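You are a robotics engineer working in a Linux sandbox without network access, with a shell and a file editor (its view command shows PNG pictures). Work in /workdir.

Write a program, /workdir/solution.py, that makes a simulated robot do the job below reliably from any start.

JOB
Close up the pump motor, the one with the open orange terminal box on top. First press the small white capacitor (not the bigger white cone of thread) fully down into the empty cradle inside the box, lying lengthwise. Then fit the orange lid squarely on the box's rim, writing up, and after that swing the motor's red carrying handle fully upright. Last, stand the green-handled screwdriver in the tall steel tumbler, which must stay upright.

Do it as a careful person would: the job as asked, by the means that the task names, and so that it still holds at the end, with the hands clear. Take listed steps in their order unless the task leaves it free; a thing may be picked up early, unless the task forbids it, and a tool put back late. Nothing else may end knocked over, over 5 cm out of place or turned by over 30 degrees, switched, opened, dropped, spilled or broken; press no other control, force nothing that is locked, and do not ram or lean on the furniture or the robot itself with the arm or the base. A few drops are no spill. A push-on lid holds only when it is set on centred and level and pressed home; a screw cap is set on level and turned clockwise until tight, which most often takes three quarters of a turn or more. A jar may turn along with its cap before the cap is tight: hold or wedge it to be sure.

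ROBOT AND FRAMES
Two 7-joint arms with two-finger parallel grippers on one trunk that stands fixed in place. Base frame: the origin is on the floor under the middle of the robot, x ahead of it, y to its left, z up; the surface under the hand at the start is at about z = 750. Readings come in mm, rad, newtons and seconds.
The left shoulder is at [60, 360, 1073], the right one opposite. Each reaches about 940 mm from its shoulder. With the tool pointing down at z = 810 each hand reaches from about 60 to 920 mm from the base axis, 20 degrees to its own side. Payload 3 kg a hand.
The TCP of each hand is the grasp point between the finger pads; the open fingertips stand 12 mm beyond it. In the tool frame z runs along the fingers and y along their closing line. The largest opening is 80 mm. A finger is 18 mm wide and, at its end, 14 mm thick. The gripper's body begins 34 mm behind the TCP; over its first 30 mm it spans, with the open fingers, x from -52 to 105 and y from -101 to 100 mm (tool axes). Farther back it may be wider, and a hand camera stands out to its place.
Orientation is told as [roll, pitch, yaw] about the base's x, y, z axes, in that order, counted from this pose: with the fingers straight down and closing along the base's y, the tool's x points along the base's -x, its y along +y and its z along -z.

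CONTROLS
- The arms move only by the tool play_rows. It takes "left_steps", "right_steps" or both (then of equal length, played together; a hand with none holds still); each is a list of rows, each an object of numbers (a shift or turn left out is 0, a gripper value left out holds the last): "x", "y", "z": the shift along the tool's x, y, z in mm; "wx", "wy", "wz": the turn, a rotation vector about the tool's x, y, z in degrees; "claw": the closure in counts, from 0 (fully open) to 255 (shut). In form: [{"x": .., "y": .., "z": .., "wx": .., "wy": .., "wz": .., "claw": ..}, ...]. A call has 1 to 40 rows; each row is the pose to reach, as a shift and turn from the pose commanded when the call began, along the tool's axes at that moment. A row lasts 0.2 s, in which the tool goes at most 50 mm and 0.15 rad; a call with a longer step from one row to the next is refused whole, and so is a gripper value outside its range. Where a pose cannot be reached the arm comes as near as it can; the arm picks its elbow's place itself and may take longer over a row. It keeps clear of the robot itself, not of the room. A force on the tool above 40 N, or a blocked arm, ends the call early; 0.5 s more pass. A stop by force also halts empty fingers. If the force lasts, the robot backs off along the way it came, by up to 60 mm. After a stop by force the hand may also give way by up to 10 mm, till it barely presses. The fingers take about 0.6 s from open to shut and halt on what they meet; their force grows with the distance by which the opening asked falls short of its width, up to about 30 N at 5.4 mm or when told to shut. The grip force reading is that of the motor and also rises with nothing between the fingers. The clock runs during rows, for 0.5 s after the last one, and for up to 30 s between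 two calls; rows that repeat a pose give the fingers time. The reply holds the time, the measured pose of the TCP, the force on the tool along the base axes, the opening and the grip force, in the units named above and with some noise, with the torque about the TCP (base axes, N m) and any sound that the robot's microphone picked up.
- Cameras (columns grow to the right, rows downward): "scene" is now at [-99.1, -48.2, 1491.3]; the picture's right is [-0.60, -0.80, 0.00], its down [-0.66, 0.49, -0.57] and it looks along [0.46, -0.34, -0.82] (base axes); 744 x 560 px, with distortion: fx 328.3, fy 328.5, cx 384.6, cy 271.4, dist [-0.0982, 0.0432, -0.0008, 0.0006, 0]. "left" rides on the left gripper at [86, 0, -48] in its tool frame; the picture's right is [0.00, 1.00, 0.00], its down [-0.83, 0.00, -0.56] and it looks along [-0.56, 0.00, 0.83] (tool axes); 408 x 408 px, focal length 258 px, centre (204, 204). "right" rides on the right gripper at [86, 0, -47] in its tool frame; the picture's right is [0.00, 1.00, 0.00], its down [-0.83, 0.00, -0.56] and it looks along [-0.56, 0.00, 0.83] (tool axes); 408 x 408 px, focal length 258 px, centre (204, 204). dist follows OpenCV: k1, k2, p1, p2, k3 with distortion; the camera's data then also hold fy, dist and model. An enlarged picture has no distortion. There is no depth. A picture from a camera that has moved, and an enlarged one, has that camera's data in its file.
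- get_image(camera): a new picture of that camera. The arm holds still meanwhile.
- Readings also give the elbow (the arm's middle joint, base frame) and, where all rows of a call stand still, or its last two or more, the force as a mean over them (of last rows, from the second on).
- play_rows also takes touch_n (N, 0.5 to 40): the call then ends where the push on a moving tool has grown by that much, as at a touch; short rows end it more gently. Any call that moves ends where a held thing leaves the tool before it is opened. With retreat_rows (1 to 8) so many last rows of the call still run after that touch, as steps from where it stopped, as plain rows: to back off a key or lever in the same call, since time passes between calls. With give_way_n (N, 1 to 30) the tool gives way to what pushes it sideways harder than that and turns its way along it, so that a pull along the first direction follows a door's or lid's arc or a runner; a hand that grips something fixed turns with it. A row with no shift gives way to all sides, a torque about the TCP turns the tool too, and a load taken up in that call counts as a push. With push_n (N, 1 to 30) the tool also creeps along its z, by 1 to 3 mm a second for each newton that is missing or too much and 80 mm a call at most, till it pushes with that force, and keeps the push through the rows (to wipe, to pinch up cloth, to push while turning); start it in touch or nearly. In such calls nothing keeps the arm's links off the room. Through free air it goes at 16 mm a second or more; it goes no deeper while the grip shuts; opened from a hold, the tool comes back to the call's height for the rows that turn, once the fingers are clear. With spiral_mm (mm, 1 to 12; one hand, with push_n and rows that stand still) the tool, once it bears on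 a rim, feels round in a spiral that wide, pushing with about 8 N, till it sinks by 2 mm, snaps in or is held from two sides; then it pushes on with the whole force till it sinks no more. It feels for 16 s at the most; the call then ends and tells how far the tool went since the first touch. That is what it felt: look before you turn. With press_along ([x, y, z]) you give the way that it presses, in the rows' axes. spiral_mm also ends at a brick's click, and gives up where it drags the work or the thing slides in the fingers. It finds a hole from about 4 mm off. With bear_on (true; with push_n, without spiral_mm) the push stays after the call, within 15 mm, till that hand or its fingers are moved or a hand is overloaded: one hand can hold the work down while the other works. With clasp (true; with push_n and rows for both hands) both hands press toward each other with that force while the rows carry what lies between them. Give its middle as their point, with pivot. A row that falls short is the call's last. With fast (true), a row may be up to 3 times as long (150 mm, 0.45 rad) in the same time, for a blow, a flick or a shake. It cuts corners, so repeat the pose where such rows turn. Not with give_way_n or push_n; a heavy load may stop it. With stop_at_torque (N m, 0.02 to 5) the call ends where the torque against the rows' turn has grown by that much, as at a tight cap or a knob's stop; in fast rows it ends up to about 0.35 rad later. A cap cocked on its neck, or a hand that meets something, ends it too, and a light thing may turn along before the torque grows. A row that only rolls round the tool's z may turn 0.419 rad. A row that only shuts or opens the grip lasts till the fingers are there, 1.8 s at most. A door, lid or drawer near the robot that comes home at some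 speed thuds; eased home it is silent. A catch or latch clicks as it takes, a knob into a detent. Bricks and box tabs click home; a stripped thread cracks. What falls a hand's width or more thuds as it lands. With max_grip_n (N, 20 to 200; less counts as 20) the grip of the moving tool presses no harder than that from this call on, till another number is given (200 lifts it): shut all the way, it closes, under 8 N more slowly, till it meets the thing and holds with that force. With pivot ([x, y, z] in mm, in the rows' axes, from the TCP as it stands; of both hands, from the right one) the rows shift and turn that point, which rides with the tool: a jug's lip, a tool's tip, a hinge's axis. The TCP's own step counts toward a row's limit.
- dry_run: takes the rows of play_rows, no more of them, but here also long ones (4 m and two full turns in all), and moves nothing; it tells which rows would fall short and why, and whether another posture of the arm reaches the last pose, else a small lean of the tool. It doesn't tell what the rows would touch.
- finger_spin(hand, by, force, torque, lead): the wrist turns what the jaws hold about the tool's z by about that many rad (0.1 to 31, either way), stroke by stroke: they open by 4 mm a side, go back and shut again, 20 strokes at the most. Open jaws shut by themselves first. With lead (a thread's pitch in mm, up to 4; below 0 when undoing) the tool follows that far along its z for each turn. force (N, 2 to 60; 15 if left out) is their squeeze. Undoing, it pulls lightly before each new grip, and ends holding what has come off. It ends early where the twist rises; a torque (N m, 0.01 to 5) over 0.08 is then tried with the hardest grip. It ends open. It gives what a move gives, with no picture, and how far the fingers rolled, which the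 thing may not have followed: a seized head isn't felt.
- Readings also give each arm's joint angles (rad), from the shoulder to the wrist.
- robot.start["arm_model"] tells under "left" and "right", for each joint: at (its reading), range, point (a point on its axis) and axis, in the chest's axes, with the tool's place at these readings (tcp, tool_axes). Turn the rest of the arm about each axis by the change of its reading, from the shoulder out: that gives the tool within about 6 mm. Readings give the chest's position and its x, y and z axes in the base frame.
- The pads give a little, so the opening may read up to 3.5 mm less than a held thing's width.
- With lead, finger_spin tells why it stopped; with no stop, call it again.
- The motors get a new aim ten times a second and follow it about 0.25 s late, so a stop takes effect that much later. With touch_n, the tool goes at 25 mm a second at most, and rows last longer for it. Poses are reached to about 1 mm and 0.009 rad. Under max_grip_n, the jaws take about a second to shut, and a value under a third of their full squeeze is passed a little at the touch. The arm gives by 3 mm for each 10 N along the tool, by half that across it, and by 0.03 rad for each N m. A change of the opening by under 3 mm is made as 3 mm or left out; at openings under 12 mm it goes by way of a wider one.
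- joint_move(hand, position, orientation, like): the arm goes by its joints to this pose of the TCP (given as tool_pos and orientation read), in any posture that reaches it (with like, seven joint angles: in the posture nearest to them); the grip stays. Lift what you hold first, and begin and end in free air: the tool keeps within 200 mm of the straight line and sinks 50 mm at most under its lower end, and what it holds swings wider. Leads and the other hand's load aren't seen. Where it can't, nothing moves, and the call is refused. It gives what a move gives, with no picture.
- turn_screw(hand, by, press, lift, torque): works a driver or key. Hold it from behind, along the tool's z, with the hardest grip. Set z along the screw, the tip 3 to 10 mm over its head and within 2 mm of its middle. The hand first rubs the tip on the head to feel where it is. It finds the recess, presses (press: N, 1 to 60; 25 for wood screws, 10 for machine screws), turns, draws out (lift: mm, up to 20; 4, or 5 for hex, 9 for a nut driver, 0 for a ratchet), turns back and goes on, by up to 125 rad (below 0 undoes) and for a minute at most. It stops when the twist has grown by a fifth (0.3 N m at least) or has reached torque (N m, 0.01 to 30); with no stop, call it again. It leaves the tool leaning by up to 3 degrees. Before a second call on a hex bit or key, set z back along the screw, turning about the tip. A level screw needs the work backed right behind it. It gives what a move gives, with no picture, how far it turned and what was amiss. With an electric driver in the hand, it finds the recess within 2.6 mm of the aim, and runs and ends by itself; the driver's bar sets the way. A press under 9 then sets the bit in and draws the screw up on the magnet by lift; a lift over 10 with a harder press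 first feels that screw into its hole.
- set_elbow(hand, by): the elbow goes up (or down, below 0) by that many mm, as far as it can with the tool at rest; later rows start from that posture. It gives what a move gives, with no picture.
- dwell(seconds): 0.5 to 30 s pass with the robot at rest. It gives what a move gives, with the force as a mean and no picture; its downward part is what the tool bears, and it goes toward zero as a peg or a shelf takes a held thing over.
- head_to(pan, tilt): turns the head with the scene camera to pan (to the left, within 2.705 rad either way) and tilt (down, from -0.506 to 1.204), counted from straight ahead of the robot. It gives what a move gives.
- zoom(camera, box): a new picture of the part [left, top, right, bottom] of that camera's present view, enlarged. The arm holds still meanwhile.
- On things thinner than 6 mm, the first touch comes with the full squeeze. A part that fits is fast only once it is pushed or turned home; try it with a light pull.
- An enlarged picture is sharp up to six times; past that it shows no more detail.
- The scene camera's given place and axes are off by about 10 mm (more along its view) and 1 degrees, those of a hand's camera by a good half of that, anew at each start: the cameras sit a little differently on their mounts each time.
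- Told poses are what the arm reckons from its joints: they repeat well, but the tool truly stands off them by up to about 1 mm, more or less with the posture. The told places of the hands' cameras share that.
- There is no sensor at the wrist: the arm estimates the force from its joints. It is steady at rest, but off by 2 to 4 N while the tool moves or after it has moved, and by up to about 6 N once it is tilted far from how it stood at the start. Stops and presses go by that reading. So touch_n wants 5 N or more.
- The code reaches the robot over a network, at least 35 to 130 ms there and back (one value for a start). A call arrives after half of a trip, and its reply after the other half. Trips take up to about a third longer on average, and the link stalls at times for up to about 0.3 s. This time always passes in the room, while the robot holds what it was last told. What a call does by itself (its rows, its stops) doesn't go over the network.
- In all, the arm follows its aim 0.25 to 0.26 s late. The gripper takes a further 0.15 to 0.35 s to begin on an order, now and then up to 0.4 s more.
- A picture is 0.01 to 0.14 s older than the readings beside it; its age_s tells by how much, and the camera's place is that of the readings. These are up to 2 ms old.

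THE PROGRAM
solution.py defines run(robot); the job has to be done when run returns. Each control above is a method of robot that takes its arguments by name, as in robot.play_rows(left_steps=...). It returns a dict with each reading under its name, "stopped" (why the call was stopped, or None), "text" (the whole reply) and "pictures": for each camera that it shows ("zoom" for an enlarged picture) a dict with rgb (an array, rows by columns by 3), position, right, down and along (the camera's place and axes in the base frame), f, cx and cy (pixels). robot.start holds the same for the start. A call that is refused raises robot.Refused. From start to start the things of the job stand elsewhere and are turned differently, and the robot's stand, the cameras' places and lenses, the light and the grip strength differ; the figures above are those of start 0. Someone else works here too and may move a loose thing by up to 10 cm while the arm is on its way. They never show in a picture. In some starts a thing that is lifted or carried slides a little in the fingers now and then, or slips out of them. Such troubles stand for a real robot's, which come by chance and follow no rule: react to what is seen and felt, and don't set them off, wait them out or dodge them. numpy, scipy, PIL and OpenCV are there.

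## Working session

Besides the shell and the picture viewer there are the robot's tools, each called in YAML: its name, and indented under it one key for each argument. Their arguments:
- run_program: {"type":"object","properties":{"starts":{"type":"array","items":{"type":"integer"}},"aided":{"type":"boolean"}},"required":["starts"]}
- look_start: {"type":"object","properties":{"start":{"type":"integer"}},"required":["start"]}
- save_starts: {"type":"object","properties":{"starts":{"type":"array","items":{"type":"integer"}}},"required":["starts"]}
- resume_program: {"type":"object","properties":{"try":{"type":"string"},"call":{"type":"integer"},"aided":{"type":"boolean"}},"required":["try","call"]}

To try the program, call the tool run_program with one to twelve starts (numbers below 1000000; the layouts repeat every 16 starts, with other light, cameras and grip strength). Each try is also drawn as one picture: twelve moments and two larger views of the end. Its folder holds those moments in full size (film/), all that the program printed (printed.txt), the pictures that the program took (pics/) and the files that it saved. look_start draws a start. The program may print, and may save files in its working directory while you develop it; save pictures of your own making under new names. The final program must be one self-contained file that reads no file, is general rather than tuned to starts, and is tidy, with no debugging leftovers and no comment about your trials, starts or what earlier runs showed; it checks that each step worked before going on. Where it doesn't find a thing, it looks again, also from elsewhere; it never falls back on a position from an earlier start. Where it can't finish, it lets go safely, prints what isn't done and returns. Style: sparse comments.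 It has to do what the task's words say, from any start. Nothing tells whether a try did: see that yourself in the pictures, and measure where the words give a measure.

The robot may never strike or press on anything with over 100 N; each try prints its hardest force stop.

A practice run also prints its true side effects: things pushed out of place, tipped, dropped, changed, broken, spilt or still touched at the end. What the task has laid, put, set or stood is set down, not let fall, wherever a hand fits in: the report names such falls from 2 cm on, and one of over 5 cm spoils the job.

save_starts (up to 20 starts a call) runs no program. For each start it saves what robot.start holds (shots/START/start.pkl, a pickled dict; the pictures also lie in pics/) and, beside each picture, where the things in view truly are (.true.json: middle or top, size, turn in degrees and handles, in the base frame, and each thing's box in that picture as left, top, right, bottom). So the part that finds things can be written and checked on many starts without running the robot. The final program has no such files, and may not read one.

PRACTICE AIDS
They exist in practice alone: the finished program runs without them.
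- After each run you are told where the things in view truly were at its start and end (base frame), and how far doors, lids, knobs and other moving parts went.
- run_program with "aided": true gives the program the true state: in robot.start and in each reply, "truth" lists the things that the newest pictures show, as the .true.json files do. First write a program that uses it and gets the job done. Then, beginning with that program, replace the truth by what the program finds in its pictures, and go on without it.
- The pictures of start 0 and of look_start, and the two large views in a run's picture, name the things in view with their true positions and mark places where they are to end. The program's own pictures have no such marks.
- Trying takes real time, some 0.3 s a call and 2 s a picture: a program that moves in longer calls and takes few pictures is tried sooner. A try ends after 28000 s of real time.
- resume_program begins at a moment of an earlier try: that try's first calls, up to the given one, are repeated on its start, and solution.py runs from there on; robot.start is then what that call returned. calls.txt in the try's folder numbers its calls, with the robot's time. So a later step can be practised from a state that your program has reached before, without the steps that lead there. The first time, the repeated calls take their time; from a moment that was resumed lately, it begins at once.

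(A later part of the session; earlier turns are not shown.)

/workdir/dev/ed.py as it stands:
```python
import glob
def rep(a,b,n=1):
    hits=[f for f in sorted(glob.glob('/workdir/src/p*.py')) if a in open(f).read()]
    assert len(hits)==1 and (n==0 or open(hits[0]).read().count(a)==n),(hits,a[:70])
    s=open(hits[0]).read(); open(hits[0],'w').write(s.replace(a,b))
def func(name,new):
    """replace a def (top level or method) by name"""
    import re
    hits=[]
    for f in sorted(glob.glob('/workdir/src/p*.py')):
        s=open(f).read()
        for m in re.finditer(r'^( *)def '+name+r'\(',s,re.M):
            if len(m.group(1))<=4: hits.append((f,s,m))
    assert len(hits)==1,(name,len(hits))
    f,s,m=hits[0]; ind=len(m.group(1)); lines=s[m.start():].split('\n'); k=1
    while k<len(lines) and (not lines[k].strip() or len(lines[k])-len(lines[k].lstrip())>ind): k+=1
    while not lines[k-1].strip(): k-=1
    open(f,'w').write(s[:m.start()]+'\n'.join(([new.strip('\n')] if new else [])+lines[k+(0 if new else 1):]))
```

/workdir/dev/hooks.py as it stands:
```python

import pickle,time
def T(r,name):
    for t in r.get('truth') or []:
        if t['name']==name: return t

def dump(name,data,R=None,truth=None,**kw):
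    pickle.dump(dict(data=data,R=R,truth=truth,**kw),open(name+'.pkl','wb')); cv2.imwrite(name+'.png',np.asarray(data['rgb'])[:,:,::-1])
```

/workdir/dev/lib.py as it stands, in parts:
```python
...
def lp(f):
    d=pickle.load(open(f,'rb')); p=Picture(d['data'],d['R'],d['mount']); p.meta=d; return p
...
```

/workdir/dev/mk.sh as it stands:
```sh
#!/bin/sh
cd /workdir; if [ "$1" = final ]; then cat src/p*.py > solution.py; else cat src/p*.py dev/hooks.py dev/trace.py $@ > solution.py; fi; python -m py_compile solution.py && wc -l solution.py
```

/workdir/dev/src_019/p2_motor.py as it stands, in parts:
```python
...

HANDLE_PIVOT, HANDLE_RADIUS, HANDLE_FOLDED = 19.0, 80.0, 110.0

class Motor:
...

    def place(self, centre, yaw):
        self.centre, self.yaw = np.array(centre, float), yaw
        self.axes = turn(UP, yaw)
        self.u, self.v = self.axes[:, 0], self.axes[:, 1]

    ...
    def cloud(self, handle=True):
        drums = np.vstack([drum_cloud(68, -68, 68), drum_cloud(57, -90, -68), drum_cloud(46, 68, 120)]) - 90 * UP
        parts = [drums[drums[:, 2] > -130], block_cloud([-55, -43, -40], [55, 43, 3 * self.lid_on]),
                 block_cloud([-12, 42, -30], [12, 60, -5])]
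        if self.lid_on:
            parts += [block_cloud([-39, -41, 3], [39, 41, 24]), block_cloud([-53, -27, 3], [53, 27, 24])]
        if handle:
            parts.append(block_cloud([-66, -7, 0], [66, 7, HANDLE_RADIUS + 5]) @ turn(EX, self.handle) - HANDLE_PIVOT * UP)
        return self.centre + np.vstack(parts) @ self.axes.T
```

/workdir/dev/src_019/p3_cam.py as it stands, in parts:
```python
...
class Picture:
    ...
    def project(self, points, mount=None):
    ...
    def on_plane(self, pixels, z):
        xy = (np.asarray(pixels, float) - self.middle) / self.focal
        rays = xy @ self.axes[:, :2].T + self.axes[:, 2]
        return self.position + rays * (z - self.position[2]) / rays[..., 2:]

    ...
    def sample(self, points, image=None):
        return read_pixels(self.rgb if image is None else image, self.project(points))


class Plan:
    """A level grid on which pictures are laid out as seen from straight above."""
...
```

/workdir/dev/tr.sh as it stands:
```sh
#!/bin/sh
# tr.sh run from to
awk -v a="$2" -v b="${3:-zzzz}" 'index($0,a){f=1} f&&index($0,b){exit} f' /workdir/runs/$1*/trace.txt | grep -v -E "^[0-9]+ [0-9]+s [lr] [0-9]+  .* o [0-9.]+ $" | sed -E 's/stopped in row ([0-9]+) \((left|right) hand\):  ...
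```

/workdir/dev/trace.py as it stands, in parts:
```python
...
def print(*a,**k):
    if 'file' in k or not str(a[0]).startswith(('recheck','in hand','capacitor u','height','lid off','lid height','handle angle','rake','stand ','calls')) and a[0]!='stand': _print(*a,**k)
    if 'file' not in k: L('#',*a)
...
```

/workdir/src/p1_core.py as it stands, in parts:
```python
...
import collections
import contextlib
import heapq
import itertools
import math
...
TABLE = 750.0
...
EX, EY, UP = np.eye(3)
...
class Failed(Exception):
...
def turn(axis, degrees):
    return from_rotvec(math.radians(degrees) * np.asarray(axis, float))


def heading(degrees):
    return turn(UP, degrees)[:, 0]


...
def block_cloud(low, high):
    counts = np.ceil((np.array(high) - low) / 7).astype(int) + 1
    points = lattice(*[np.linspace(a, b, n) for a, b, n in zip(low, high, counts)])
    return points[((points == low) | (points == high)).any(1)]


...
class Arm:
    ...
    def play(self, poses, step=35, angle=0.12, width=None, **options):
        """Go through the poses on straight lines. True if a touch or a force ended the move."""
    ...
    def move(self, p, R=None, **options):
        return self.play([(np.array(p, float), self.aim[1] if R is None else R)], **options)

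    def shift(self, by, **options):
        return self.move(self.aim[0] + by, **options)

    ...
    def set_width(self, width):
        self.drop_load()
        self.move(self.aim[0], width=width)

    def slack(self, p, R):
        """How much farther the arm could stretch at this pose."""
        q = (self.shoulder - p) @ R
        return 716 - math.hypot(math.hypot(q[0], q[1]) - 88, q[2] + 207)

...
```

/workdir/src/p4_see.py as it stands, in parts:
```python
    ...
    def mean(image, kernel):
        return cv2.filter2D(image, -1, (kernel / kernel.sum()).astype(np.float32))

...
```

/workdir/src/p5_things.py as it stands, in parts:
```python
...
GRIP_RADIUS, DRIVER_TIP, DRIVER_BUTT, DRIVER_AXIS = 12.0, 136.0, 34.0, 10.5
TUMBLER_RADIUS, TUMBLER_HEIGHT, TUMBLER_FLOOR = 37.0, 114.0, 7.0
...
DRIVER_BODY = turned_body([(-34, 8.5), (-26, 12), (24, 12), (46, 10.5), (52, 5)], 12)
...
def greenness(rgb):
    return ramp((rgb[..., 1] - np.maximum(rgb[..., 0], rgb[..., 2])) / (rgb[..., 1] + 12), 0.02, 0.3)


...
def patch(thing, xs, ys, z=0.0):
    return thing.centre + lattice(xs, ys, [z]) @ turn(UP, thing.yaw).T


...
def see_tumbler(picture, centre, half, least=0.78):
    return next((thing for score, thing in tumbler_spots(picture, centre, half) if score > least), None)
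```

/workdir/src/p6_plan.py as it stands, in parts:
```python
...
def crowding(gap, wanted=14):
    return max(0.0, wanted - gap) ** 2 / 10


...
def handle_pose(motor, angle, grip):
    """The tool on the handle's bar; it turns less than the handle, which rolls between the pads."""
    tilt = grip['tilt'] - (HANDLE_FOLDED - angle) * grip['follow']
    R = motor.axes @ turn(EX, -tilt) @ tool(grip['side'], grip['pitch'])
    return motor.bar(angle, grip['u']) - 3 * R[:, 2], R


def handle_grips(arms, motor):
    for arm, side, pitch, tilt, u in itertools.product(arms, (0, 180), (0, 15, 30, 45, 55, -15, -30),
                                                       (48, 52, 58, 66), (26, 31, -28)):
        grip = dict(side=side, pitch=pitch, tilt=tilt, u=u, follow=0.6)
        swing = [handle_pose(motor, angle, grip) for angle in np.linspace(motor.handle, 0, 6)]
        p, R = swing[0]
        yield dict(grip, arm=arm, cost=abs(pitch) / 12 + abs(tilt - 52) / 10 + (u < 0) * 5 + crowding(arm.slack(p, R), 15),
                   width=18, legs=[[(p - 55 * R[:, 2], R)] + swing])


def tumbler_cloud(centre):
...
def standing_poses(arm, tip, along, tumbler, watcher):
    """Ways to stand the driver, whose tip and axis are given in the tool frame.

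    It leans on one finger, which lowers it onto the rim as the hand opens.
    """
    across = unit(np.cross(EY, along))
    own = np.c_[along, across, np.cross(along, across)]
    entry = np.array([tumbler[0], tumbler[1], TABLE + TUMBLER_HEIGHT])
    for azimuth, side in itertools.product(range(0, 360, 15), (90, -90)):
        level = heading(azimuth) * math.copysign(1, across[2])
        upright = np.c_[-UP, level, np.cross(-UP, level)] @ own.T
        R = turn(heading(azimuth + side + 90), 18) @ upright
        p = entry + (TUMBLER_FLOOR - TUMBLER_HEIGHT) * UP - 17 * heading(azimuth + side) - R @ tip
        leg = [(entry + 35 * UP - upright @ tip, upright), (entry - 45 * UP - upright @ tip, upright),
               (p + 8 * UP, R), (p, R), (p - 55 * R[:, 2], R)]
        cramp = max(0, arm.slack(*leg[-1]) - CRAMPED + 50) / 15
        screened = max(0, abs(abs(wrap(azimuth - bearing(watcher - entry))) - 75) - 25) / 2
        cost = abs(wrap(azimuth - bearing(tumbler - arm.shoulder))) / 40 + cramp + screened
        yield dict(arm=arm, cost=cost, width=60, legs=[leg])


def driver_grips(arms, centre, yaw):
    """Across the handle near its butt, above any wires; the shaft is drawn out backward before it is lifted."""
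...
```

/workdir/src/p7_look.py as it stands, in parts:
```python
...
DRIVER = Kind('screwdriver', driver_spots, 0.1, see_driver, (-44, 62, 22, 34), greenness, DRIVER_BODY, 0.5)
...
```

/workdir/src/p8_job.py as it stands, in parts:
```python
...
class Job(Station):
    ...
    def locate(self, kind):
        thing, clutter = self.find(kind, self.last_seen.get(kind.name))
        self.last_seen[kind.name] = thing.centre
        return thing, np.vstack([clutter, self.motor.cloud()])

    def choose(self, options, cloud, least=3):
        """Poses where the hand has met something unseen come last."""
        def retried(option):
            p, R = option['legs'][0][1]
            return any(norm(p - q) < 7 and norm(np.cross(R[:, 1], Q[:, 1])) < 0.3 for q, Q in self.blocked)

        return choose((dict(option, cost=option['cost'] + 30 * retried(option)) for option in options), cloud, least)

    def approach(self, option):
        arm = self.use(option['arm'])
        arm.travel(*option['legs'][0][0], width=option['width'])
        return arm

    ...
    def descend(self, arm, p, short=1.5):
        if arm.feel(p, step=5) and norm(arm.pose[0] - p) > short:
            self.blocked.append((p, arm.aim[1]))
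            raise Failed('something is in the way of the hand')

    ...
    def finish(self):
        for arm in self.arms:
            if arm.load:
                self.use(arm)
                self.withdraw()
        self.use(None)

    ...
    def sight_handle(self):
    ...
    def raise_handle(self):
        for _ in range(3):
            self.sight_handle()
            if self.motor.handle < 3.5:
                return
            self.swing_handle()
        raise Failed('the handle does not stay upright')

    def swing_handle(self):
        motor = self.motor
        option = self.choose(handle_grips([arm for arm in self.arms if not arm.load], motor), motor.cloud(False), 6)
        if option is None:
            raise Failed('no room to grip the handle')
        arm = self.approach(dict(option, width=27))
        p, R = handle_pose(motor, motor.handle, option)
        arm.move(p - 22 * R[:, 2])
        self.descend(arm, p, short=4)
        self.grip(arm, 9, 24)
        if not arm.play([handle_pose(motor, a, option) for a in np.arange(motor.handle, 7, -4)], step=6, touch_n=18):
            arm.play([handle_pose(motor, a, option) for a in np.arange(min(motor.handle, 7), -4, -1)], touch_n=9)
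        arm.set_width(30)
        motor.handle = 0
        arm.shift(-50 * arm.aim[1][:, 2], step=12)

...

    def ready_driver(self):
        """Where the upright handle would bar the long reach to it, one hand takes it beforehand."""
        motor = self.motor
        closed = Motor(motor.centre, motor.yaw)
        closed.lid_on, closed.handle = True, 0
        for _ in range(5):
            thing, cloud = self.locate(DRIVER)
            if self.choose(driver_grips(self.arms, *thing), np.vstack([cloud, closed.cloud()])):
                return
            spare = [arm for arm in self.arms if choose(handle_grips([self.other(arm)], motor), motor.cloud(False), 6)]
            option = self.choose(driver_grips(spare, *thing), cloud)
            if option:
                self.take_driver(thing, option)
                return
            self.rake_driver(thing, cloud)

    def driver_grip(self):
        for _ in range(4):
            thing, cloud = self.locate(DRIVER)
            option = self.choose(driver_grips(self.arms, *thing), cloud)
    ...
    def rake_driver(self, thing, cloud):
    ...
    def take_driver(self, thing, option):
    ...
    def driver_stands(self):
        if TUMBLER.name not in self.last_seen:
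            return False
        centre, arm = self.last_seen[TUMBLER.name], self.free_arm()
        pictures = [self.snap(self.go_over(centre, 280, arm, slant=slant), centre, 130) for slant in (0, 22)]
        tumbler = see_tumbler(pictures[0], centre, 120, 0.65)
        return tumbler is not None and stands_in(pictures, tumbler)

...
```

View /workdir/pics/v.png

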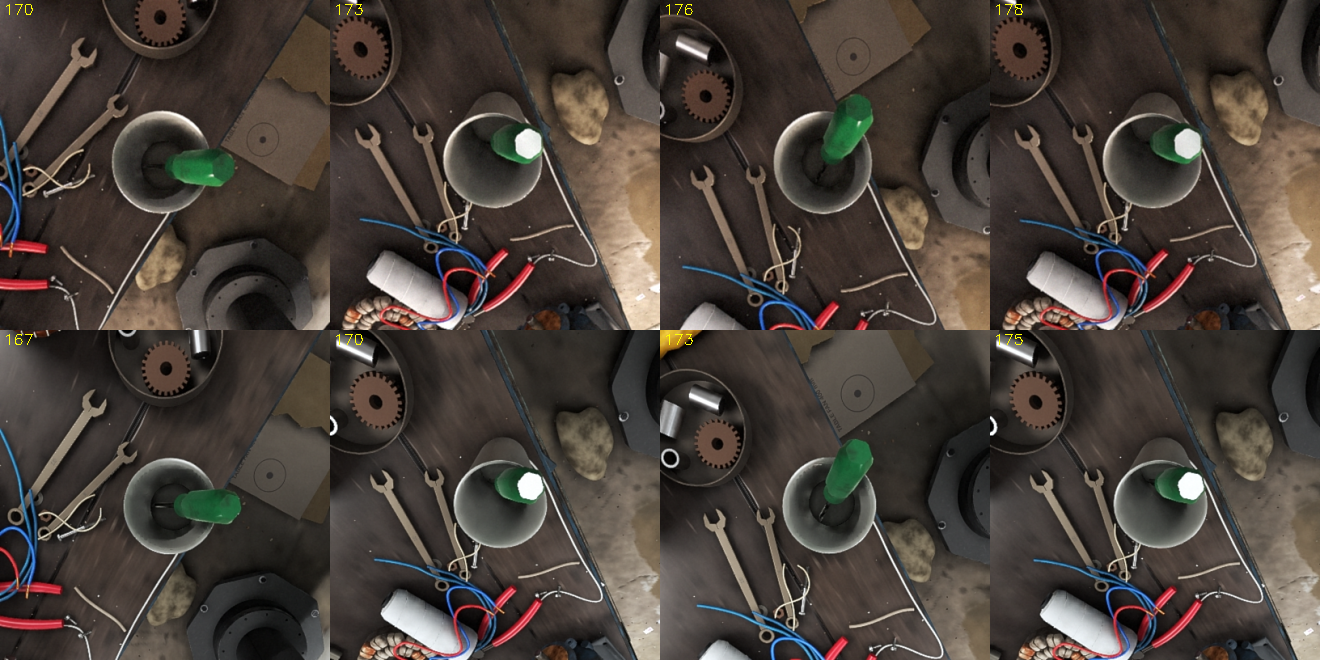

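```bash
cd /workdir/dev && cat > e.py <<'E'
from ed import *
func('stands_in','''
def green_outline(picture, plan):
    """The filled outline of the largest green patch."""
    green = picture.sample(plan.points, greenness(picture.rgb)) > 0.4
    labels = cv2.connectedComponents(green.astype(np.uint8))[1]
    return cv2.findNonZero((labels == 1 + np.bincount(labels.ravel(), minlength=2)[1:].argmax()).astype(np.uint8))


def overlap(first, second):
    if first is None:
        return 0.0
    first, second = (cv2.convexHull(np.float32(points)) for points in (first, second))
    common = cv2.intersectConvexConvex(first, second)[0]
    return common / (cv2.contourArea(first) + cv2.contourArea(second) - common)


def stands_in(pictures, tumbler):
    """Whether the green in all views has the outline of one driver that stands on the tumbler's floor."""
    foot, plan = np.array([*tumbler.centre[:2], TABLE + TUMBLER_FLOOR]), Plan(tumbler.centre, 90, 1.0)
    seen, best = [green_outline(picture, plan) for picture in pictures], 0
    for way, lean, off in itertools.product(range(0, 360, 6), range(9, 28, 3), (-4, 5, 14, 23)):
        axes = turn(heading(way + 90), lean) @ turn(EY, 90)
        body = foot - off * heading(way) + (DRIVER_BODY - DRIVER_TIP * EX) @ axes.T
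        outlines = [picture.on_plane(picture.project(body), plan.centre[2]) - plan.centre for picture in pictures]
        best = max(best, np.mean([overlap(a, b[:, :2] + plan.count) for a, b in zip(seen, outlines)]))
    print(f'stand overlap {best:.2f}')
    return best > 0.55
''')
rep("R = turn(heading(azimuth + side + 90), 18) @ upright","R = turn(heading(azimuth + side + 90), 15) @ upright")
rep("* UP - 17 * heading(azimuth + side)","* UP - 12 * heading(azimuth + side)")
rep("block_cloud([-12, 42, -30], [12, 60, -5])]","block_cloud([-36, 42, -30], [12, 60, -5])]")
func('handle_grips','''
def handle_grips(arms, motor):
    pitches = (0, 15, 30, 45, 55, -15, -30)
    for arm, side, pitch, tilt, u in itertools.product(arms, (0, 180), pitches, (48, 52, 58, 66), (26, 31, 0)):
        grip = dict(side=side, pitch=pitch, tilt=tilt, u=u)
        swing = [handle_pose(motor, angle, grip) for angle in np.linspace(motor.handle, 0, 6)]
        p, R = swing[0]
        yield dict(grip, arm=arm, cost=abs(pitch) / 12 + abs(tilt - 52) / 10 + crowding(arm.slack(p, R), 15),
                   width=18, legs=[[(p - 55 * R[:, 2], R)] + swing])
''')
rep("* grip['follow']","* 0.6")
rep('''    def place(self, centre, yaw):
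        self.centre, self.yaw = np''','''    def with_handle(self, angle):
        other = copy.copy(self)
        other.handle = angle
        return other

    def place(self, centre, yaw):
        self.centre, self.yaw = np''')
rep("import contextlib\n","import contextlib\nimport copy\n")
rep("HANDLE_PIVOT, HANDLE_RADIUS, HANDLE_FOLDED = 19.0, 80.0, 110.0","HANDLE_PIVOT, HANDLE_RADIUS, HANDLE_FOLDED, HANDLE_AJAR = 19.0, 80.0, 110.0, 72.0")
func('swing_handle','''
    def handle_grip(self, arms, motor):
        return self.choose(handle_grips(arms, motor), motor.cloud(handle=False), 6)

    def swing_handle(self, goal=0):
        motor = self.motor
        option = self.handle_grip([arm for arm in self.arms if not arm.load], motor)
        if option is None:
            raise Failed('no room to grip the handle')
        arm = self.approach(dict(option, width=27))
        p, R = handle_pose(motor, motor.handle, option)
        arm.move(p - 22 * R[:, 2])
        self.descend(arm, p, short=4)
        self.grip(arm, 9, 24)
        sweep, ease = np.arange(motor.handle, max(goal, 7) - 1, -4), np.arange(min(motor.handle, 7), -4, -1)
        if not arm.play([handle_pose(motor, a, option) for a in sweep], step=6, touch_n=18) and goal == 0:
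            arm.play([handle_pose(motor, a, option) for a in ease], touch_n=9)
        arm.set_width(30)
        motor.handle = goal
        arm.shift(-50 * arm.aim[1][:, 2], step=12)
''')
func('ready_driver','''
    def ready_driver(self):
        """Where the upright handle would bar the long reach to it, one hand takes it while the other is to finish."""
        motor = self.motor
        for _ in range(6):
            thing, cloud = self.locate(DRIVER)
            if self.choose(driver_grips(self.arms, *thing), np.vstack([cloud, motor.with_handle(0).cloud()])):
                return
            option = self.choose(driver_grips(self.arms, *thing), cloud)
            spare = [self.other(option['arm'])] if option else []
            if self.handle_grip(spare, motor):
                self.take_driver(thing, option)
                return
            if motor.handle > HANDLE_AJAR + 12 and self.handle_grip(spare, motor.with_handle(HANDLE_AJAR)):
                self.swing_handle(HANDLE_AJAR)
                self.sight_handle()
            else:
                self.rake_driver(thing, cloud)
''')
E
python e.py && ./mk.sh && cat > t.py <<'E'
exec(open('/workdir/dev/lib.py').read())
for d in sorted(glob.glob('/workdir/runs/019*')+glob.glob('/workdir/runs/02*')):
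    fs=sorted(glob.glob(d+'/p*driver_stands.pkl'))
    for a,b in zip(fs[::2],fs[1::2]):
        ps=[lp(a),lp(b)]; t=T(ps[0].meta,'steel tumbler'); s=T(ps[0].meta,'green screwdriver')
        if not t: continue
        tb=see_tumbler(ps[0],np.array(t['centre']),120,0.65); print(d[-12:],s and s['centre'],t['centre'],end=' ')
        t0=time.time(); print(tb and stands_in(ps,tb),round(time.time()-t0,1))
E
python t.py | paste - -
```

```text
1810 solution.py
/019_start32 [385.0, -507.0, 832.0] [388.0, -498.0, 807.0] stand overlap 0.77	True 0.7
/019_start33 [626.0, -232.0, 769.0] [586.0, -213.0, 788.0] None 0.0	/019_start33 [626.0, -232.0, 769.0] [586.0, -213.0, 788.0] None 0.0
/019_start33 [626.0, -232.0, 769.0] [586.0, -213.0, 788.0] None 0.0	/019_start33 [626.0, -232.0, 769.0] [586.0, -213.0, 788.0] None 0.0
/019_start33 [626.0, -232.0, 769.0] [586.0, -213.0, 788.0] None 0.0	/019_start34 [784.0, 14.0, 762.0] [511.0, -286.0, 807.0] stand overlap 0.00
False 0.3	/019_start34 [517.0, -292.0, 832.0] [510.0, -285.0, 807.0] stand overlap 0.88
True 1.0	/019_start38 [491.0, -159.0, 867.0] [511.0, -188.0, 807.0] stand overlap 0.43
False 1.2	/019_start40 [-177.0, -256.0, 10.0] [-243.0, -308.0, 32.0] None 0.0
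/019_start40 [-177.0, -256.0, 10.0] [-243.0, -308.0, 32.0] None 0.0	/019_start40 [-177.0, -256.0, 10.0] [-243.0, -308.0, 32.0] None 0.0
/019_start40 [-177.0, -256.0, 10.0] [-243.0, -308.0, 32.0] None 0.0	/019_start40 [-177.0, -256.0, 10.0] [-243.0, -308.0, 32.0] None 0.0
/019_start40 [-177.0, -256.0, 10.0] [-243.0, -308.0, 32.0] None 0.0	/019_start43 [809.0, -267.0, 760.0] [535.0, -405.0, 807.0] stand overlap 0.00
False 0.2	/019_start43 [810.0, -262.0, 760.0] [535.0, -405.0, 807.0] stand overlap 0.00
False 0.2	/019_start43 [810.0, -262.0, 760.0] [535.0, -405.0, 807.0] stand overlap 0.00
False 0.2	/019_start43 [810.0, -262.0, 760.0] [535.0, -405.0, 807.0] stand overlap 0.00
False 0.2	/019_start43 [810.0, -262.0, 760.0] [535.0, -405.0, 807.0] stand overlap 0.00
False 0.2	/019_start44 [767.0, -148.0, 759.0] [431.0, -395.0, 807.0] stand overlap 0.00
False 0.2	/019_start44 [721.0, -79.0, 760.0] [432.0, -398.0, 807.0] stand overlap 0.00
False 0.2	/019_start44 [596.0, -513.0, 764.0] [502.0, -479.0, 786.0] None 0.0
/019_start44 [596.0, -513.0, 764.0] [502.0, -479.0, 786.0] None 0.0	/019_start44 [596.0, -513.0, 764.0] [502.0, -479.0, 786.0] None 0.0
/019_start44 [596.0, -513.0, 764.0] [502.0, -479.0, 786.0] None 0.0	/019_start45 [415.0, -477.0, 832.0] [411.0, -486.0, 807.0] stand overlap 0.92
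True 0.5	/019_start46 [833.0, -46.0, 761.0] [511.0, -285.0, 807.0] stand overlap 0.00
False 0.2	/019_start46 [810.0, 26.0, 764.0] [511.0, -285.0, 807.0] stand overlap 0.00
False 0.2	/019_start46 [514.0, -291.0, 833.0] [507.0, -284.0, 807.0] stand overlap 0.86
True 0.7	/021_start33 [482.0, -248.0, 834.0] [489.0, -242.0, 808.0] stand overlap 0.85
True 0.5	/021_start33 [482.0, -248.0, 834.0] [489.0, -242.0, 808.0] stand overlap 0.88
True 0.7	/021_start34 [505.0, -293.0, 833.0] [511.0, -286.0, 807.0] stand overlap 0.87
True 0.8	/021_start38 [511.0, -176.0, 832.0] [511.0, -186.0, 807.0] stand overlap 0.89
True 0.9	/021_start40 [493.0, -424.0, 833.0] [486.0, -416.0, 807.0] stand overlap 0.84
True 0.7	/021_start44 [424.0, -398.0, 833.0] [429.0, -389.0, 807.0] stand overlap 0.87
True 0.9	/023_start39 [437.0, -573.0, 834.0] [438.0, -561.0, 808.0] stand overlap 0.81
True 0.9	/023_start48 [737.0, -219.0, 760.0] [383.0, -504.0, 807.0] stand overlap 0.00
False 0.3	/023_start48 [392.0, -509.0, 833.0] [383.0, -504.0, 807.0] stand overlap 0.89
True 0.9	/023_start49 [480.0, -244.0, 834.0] [488.0, -241.0, 808.0] stand overlap 0.89
True 0.7	/023_start49 [480.0, -244.0, 834.0] [488.0, -241.0, 808.0] stand overlap 0.89
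True 0.7	/023_start50 [503.0, -291.0, 833.0] [511.0, -286.0, 807.0] stand overlap 0.85
True 0.9	/023_start56 [488.0, -426.0, 833.0] [486.0, -416.0, 807.0] stand overlap 0.86
True 0.9	/023_start62 [840.0, -42.0, 760.0] [511.0, -285.0, 807.0] stand overlap 0.00
False 0.3	/023_start62 [501.0, -286.0, 832.0] [511.0, -285.0, 807.0] stand overlap 0.90
True 0.9	
```

```bash
cd /workdir && sed -i 's/return best > 0.55/return best > 0.6/' src/p5_things.py && dev/mk.sh && dev/tr.sh 023_start62 "> ready_driver" "> sight_tumbler" | grep -v "^choose None" | cut -c1-170; echo ------; dev/tr.sh 023_start48 "> stand_driver" "> sight_tumbler" | cut -c1-170; dev/tr.sh 023_start48 "> take_lid" "> lay_lid" | cut -c1-170;  dev/tr.sh 023_start27 "> take_lid" "> lay_lid" | cut -c1-170
```

```text
1810 solution.py
> ready_driver
> find screwdriver
< find ([850.5,15,760.5],270,2108) cpu 3.2
choose right cost 4.2 gap 7 links 97 slack 62 yaw -100 [-0.65  0.59 -0.47] [611,3.7,857.1] cpu 0.7
choose left cost 3.9 gap 11 links 72 slack 58 yaw -59 [-0.68 -0.64 -0.35] [610.2,12.3,856.7] cpu 0.5
> rake_driver
choose left cost 4.4 gap 14 links 35 slack 7 yaw -71 [ 0.19 -0.38 -0.91] [827.2,4.2,774.6] cpu 1.7
# recheck 0.93 [ 1.  -1.2  0. ] 1.1
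125 216s l 4 {'touch_n': 6} [828.3,3.4,774.8] F [1.1,1.1,0.7] o 79.8 
# rake -12.71058841070203 [828.19473355   3.02985917 774.56570214] [828.3   3.4 774.8] False
127 219s l 1  [825.5,5.2,774.8] F [1.9,0.9,-0.8] o 68.0  sd [848,-39,760,-87,0]
128 220s l 1  [823.5,6.2,775.7] F [2.8,0.3,0.4] o 61.9  sd [846,-40,760,-84,0]
129 221s l 1  [822.6,7.4,775.5] F [2.2,0.1,0.3] o 54.9  sd [845,-41,760,-82,0]
130 223s l 1  [820.5,8.3,775.5] F [2.4,1.1,-0.1] o 48.9  sd [843,-41,760,-78,0]
131 224s l 1  [818.7,9.1,775.8] F [2.5,0.2,-0.1] o 42.9  sd [840,-42,760,-76,0]
> find screwdriver
< find ([828.8,10.4,760.5],283.5,3918) cpu 0.7
choose left cost 3.3 gap 16 links 45 slack 8 yaw 103 [ 0.12 -0.49 -0.87] [825.5,24,766.9] cpu 0.3
> raise_handle
# handle angle 104.0
> swing_handle
choose left cost 3.9 gap 11 links 72 slack 58 yaw -59 [-0.68 -0.64 -0.35] [610.2,12.3,856.7] cpu 0.8
148 256s l 5 {'touch_n': 6} [610.3,12.3,856.6] F [-0.3,6.4,-1.6] o 26.8 
150 264s l 26 {'touch_n': 18} [549.1,0.3,968.7] F [3.8,2.2,8] o 13.9  handle [-10.7]
151 267s l 11 {'touch_n': 9} [533.6,-2.8,970.2] F [3,2.4,1] o 13.5 STOP11 lid [529,22,912,101,0] inhand [50.8,-1.4,38] handle [-0]
152 268s l 1  [533.6,-2.8,970.2] F [3.1,2.1,-0.4] o 30.4  handle [-2.3]
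# handle angle 2.0
> stand_driver
> find tumbler
< find ([508.8,-284.8,864],0,800) cpu 2.1
> find screwdriver
< find ([828,9,760.5],283.5,4156) cpu 0.8
choose left cost 3.3 gap 15 links 42 slack 8 yaw 104 [ 0.12 -0.49 -0.87] [824.8,22.6,766.9] cpu 0.1
> take_driver
# recheck 0.78 [0.8 1.4 0. ] -0.2
182 321s l 7 {'touch_n': 6} [825.8,24.2,770] F [0.9,1.9,2] o 33.4 STOP7 
# stand_driver: something is in the way of the hand
> withdraw
184 325s l 10 {'touch_n': 15} [820.2,46.2,808.2] F [1.5,2.3,-0.1] o 43.5 
> stand_driver
# stand overlap 0.00
> find tumbler
< find ([512.1,-286,864],0,735) cpu 0.6
> find screwdriver
< find ([828.4,8.9,760.5],283.4,4138) cpu 0.8
choose left cost 6.0 gap 19 links 32 slack 12 yaw 102 [ 0.17 -0.47 -0.86] [826.5,14.6,768] cpu 0.1
> take_driver
# recheck 0.81 [0.6 1.4 0. ] -0.3
211 395s l 6 {'touch_n': 6} [827,15.8,767.7] F [2,1.7,0.9] o 33.4 
213 404s l 40 {'touch_n': 12} [780.2,102.7,880.2] F [0.7,1.4,-0.7] o 22.9  sd [794,46,865,-77,8] inhand [48.5,0.1,35.9]
214 406s l 4 {'touch_n': 12} [776.1,105.8,899.3] F [1.2,0.2,-1.3] o 22.9  sd [790,49,884,-77,8] inhand [48.5,0,36]
------
> stand_driver
> find tumbler
< find ([382.4,-505,864],0,300) cpu 1.9
> find screwdriver
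< find ([750.2,-185.4,760.5],270.4,4264) cpu 0.8
choose right cost 0.7 gap 17 links 58 slack 61 yaw -90 [ 0.   -0.31 -0.95] [750.1,-171.4,767.9] cpu 0.1
> take_driver
# recheck 0.93 [-0.5 -0.6  0. ] 0.0
179 291s r 7 {'touch_n': 6} [749.4,-171.7,768.4] F [1,2.2,-0.3] o 33.8 
181 294s r 40 {'touch_n': 12} [742.8,-148.2,790.9] F [1.3,0.8,-1.4] o 0.0 STOP11 the held thing left the tool sd [737,-219,760,-94,0] inhand [-64.2,-6.4,42.9]
# stand_driver: it slipped out of the fingers
> withdraw
183 298s r 9 {'touch_n': 15} [742.3,-140,835.2] F [0,1.4,-1.4] o 10.0 
> stand_driver
# stand overlap 0.00
> find tumbler
< find ([383.3,-505.5,864],0,427) cpu 0.6
> find screwdriver
< find ([742.2,-165.9,760.5],265.8,3671) cpu 0.7
choose right cost 0.0 gap 25 links 51 slack 69 yaw -94 [-0.01 -0.17 -0.98] [743.3,-151.9,768.3] cpu 0.1
> take_driver
# recheck 0.92 [-0.8 -0.4  0. ] 0.1
205 324s r 7 {'touch_n': 6} [743.1,-152.3,768.7] F [0.6,0.7,-0.9] o 34.0 
207 334s r 40 {'touch_n': 12} [714.5,-85.5,895.8] F [-0.1,2,-0.5] o 22.8  sd [709,-151,878,-95,8] inhand [-65.1,-0.4,20]
208 335s r 1 {'touch_n': 12} [712.7,-84.1,901.9] F [0.1,2.6,-1.5] o 22.8  sd [707,-150,884,-95,8] inhand [-65.5,-0.6,20.1]
> take_lid
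> find lid
< find ([384.2,-6.4,750],-93.3,708) cpu 1.6
choose left cost 2.7 gap 30 links 116 slack 335 yaw -93 [ 0.  0. -1.] [387,41.6,770.5] cpu 0.1
# recheck 0.74 [0.5 2.  0. ] -0.4
76 133s l 7 {'touch_n': 6} [387.5,46.4,770.4] F [-0.4,-1.6,-0.1] o 68.4 
80 138s l 8  [386.6,43.8,806.8] F [-1.9,0,-0.3] o 17.9 STOP8 the held thing left the tool;  lid [382,-6,763,-93,0] inhand [-50,-1.6,43.8]
# fit_lid: it slipped out of the fingers
> withdraw
82 142s l 10 {'touch_n': 15} [386.5,44,851.3] F [-0.3,-0.2,-0.5] o 28.0 
> take_lid
> find lid
< find ([380.6,-6,750],-92.6,958) cpu 0.7
choose left cost 2.7 gap 30 links 117 slack 339 yaw -93 [ 0.  0. -1.] [382.8,42,770.5] cpu 0.1
# recheck 0.70 [0.8 1.1 0. ] 0.3
93 153s l 6 {'touch_n': 6} [384.2,46.2,770.7] F [-0.3,-1.1,0.9] o 68.0 
97 158s l 8  [383.4,43.2,810.9] F [-1.1,-0.4,-2.5] o 55.0  lid [381,-6,803,-93,0] inhand [-49.3,-0.2,7.8]
> take_lid
> find lid
< find ([546.4,27.7,750],-166.3,746) cpu 1.7
choose None cpu 0.1
> twist_lid
choose left cost 6.8 gap 21 links 89 slack 212 yaw -105 [ 0.  0. -1.] [547.9,35.5,789] cpu 0.5
# recheck 0.83 [1.  1.9 0. ] -0.1
75 132s l 7 {'touch_n': 6} [548.7,35.1,789.6] F [-0.3,0.6,0.7] o 35.8 STOP7 
76 136s l 16 {'push_n': 10} [551.1,46.5,789.5] F [2.6,-3.7,9.4] o 35.8  lid [553,38,763,51,0]
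> find lid
< find ([553.8,38.6,750],-129.1,787) cpu 0.8
choose left cost 3.3 gap 30 links 101 slack 199 yaw -129 [ 0.  0. -1.] [584.1,75.9,770.5] cpu 0.1
# recheck 0.73 [1.6 1.7 0. ] 0.3
88 151s l 7 {'touch_n': 6} [587.3,79.2,770.7] F [1.3,0.5,-1.2] o 67.9 
92 155s l 8  [585.5,78.2,810.8] F [1.1,0.8,-2.7] o 54.9  lid [553,39,804,50,0] inhand [-50.9,-0.5,6.7]
```

```bash
cd /workdir && grep -H "left the tool" runs/*/trace.txt | sed -E 's/runs\///; s/\/trace.txt//; s/stopped in row ([0-9]+) \((left|right) hand\): the held thing left the tool/ROW\1/' | cut -c1-220; dev/tr.sh 023_start27 "> lay_lid" "> ready_driver" | cut -c1-170
```

```text
014_start0:136 207s l 8  [420.0, 39.3, 796.9] F [1.3, 1.3, -0.6] o 41.2 ROW6;  lid [377.0, 19.0, 763.0, -157.0, 0] inhand [-47.6, 1.6, 33.8]
016_start1:90 147s l 16  [468.9, 333.5, 898.1] F [-0.6, -0.4, -0.7] o 0.0 ROW3;  lid [506.0, 329.0, 763.0, -48.0, 0] inhand [-33.5, 16.9, 135.0]
017_start22:91 145s l 16  [568.5, 333.2, 1008.2] F [-1.5, -0.5, 0.2] o 0.0 ROW6;  thud lid [230.0, 281.0, 118.0, 117.0, 89] inhand [-265.4, -222.6, 888.7]
019_start43:162 278s r 2  [765.6, -184.6, 773.3] F [-0.8, 1.4, 0.1] o 29.3 ROW2; sd [813.0, -218.0, 761.0, -36.0, 4]
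019_start43:163 280s r 3  [763.2, -191.1, 773.4] F [-3.1, -1.4, 1.4] o 30.7 ROW3; sd [805.0, -227.0, 760.0, -40.0, 0]
019_start43:363 596s r 2  [738.8, -210.9, 770.3] F [-2.2, 0.3, 0.9] o 26.2 ROW2; sd [810.0, -234.0, 760.0, -18.0, 0]
019_start43:401 649s r 2  [739.4, -259.9, 779.2] F [-1.9, 1.3, 1.9] o 29.8 ROW2; sd [809.0, -268.0, 761.0, -4.0, 4]
019_start44:152 241s r 40 {'touch_n': 12} [786.2, -73.8, 790.8] F [0.3, -2.8, -1.1] o 0.0 ROW17 sd [772.0, -149.0, 761.0, -104.0, 6] inhand [-69.0, -16.1, 41.5]
019_start46:178 307s l 40 {'touch_n': 12} [818.1, 25.5, 789.2] F [1.4, 0.5, -1.0] o 0.0 ROW7;  sd [833.0, -46.0, 761.0, -76.0, 60] inhand [57.1, 5.2, 53.3]
021_start43:93 157s l 16  [586.2, 58.8, 1015.5] F [-0.6, 1.2, 0.3] o 6.7 ROW7;  thud lid [505.0, 50.0, 764.0, -59.0, 178] inhand [-57.3, -58.7, 251.4]
023_start39:84 151s l 23  [534.0, 11.7, 940.6] F [0.7, -0.8, -0.3] o 0.0 ROW4;  lid [513.0, 2.0, 763.0, -158.0, 0] inhand [9.4, 7.1, 178.7]
023_start48:80 138s l 8  [386.6, 43.8, 806.8] F [-1.9, 0.0, -0.3] o 17.9 ROW8;  lid [382.0, -6.0, 763.0, -93.0, 0] inhand [-50.0, -1.6, 43.8]
023_start48:181 294s r 40 {'touch_n': 12} [742.8, -148.2, 790.9] F [1.3, 0.8, -1.4] o 0.0 ROW11 sd [737.0, -219.0, 760.0, -94.0, 0] inhand [-64.2, -6.4, 42.9]
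023_start56:152 267s r 40 {'touch_n': 12} [811.3, -57.9, 790.4] F [2.2, -0.5, -0.6] o 0.0 ROW11 sd [839.0, -130.0, 763.0, -72.0, 2] inhand [-80.2, 2.1, 16.8]
> lay_lid
93 159s l 16  [579.8,-129.2,1046.7] F [-0.2,-1.1,-2.7] o 54.9  lid [590,-180,1039,100,0] inhand [-51.8,0.5,7.5]
> sight_box
94 162s l 11  [548.3,-185.5,1045.9] F [0.6,-0.1,-1.7] o 54.9  lid [525,-226,1022,60,19] inhand [-52,-0.7,7]
< sight_box ([580.3,-128.8,902],-79.0) cpu 0.2
96 165s l 12  [571.3,-78.6,949.9] F [-0.1,-0.6,-1] o 54.9  lid [581,-129,943,101,0] inhand [-51.3,-0.1,7]
98 168s l 11 {'touch_n': 5} [571.1,-78.6,922.7] F [0.8,0.3,0.6] o 54.9 STOP11 lid [581,-129,916,101,0] inhand [-51.3,0,6.8]
99 169s l 1  [571.1,-78.6,922.7] F [0.5,-0.1,-0.1] o 65.9  lid [581,-129,914,101,2]
> seat_lid
# lid off [0.6 2.  0. ] askew -0.4
105 180s l 10 {'touch_n': 6} [582.4,-129.4,941.3] F [-1.3,-0.9,0.6] o 40.0 STOP10 
106 182s l 3 {'push_n': 8} [582.6,-129.4,940.8] F [-3.6,1.6,9.1] o 39.6 
107 186s l 21 {'push_n': 8} [581.4,-131.8,938.6] F [-3.7,8.8,10.1] o 40.0  lid [579,-130,912,101,0]
# lid height 2.8 0.6
109 189s l 7 {'push_n': 22} [581.5,-132.4,938.3] F [-4.5,9.3,22.1] o 40.0 
# lid off [ 0.8 -0.2  0. ] askew 0.1
```

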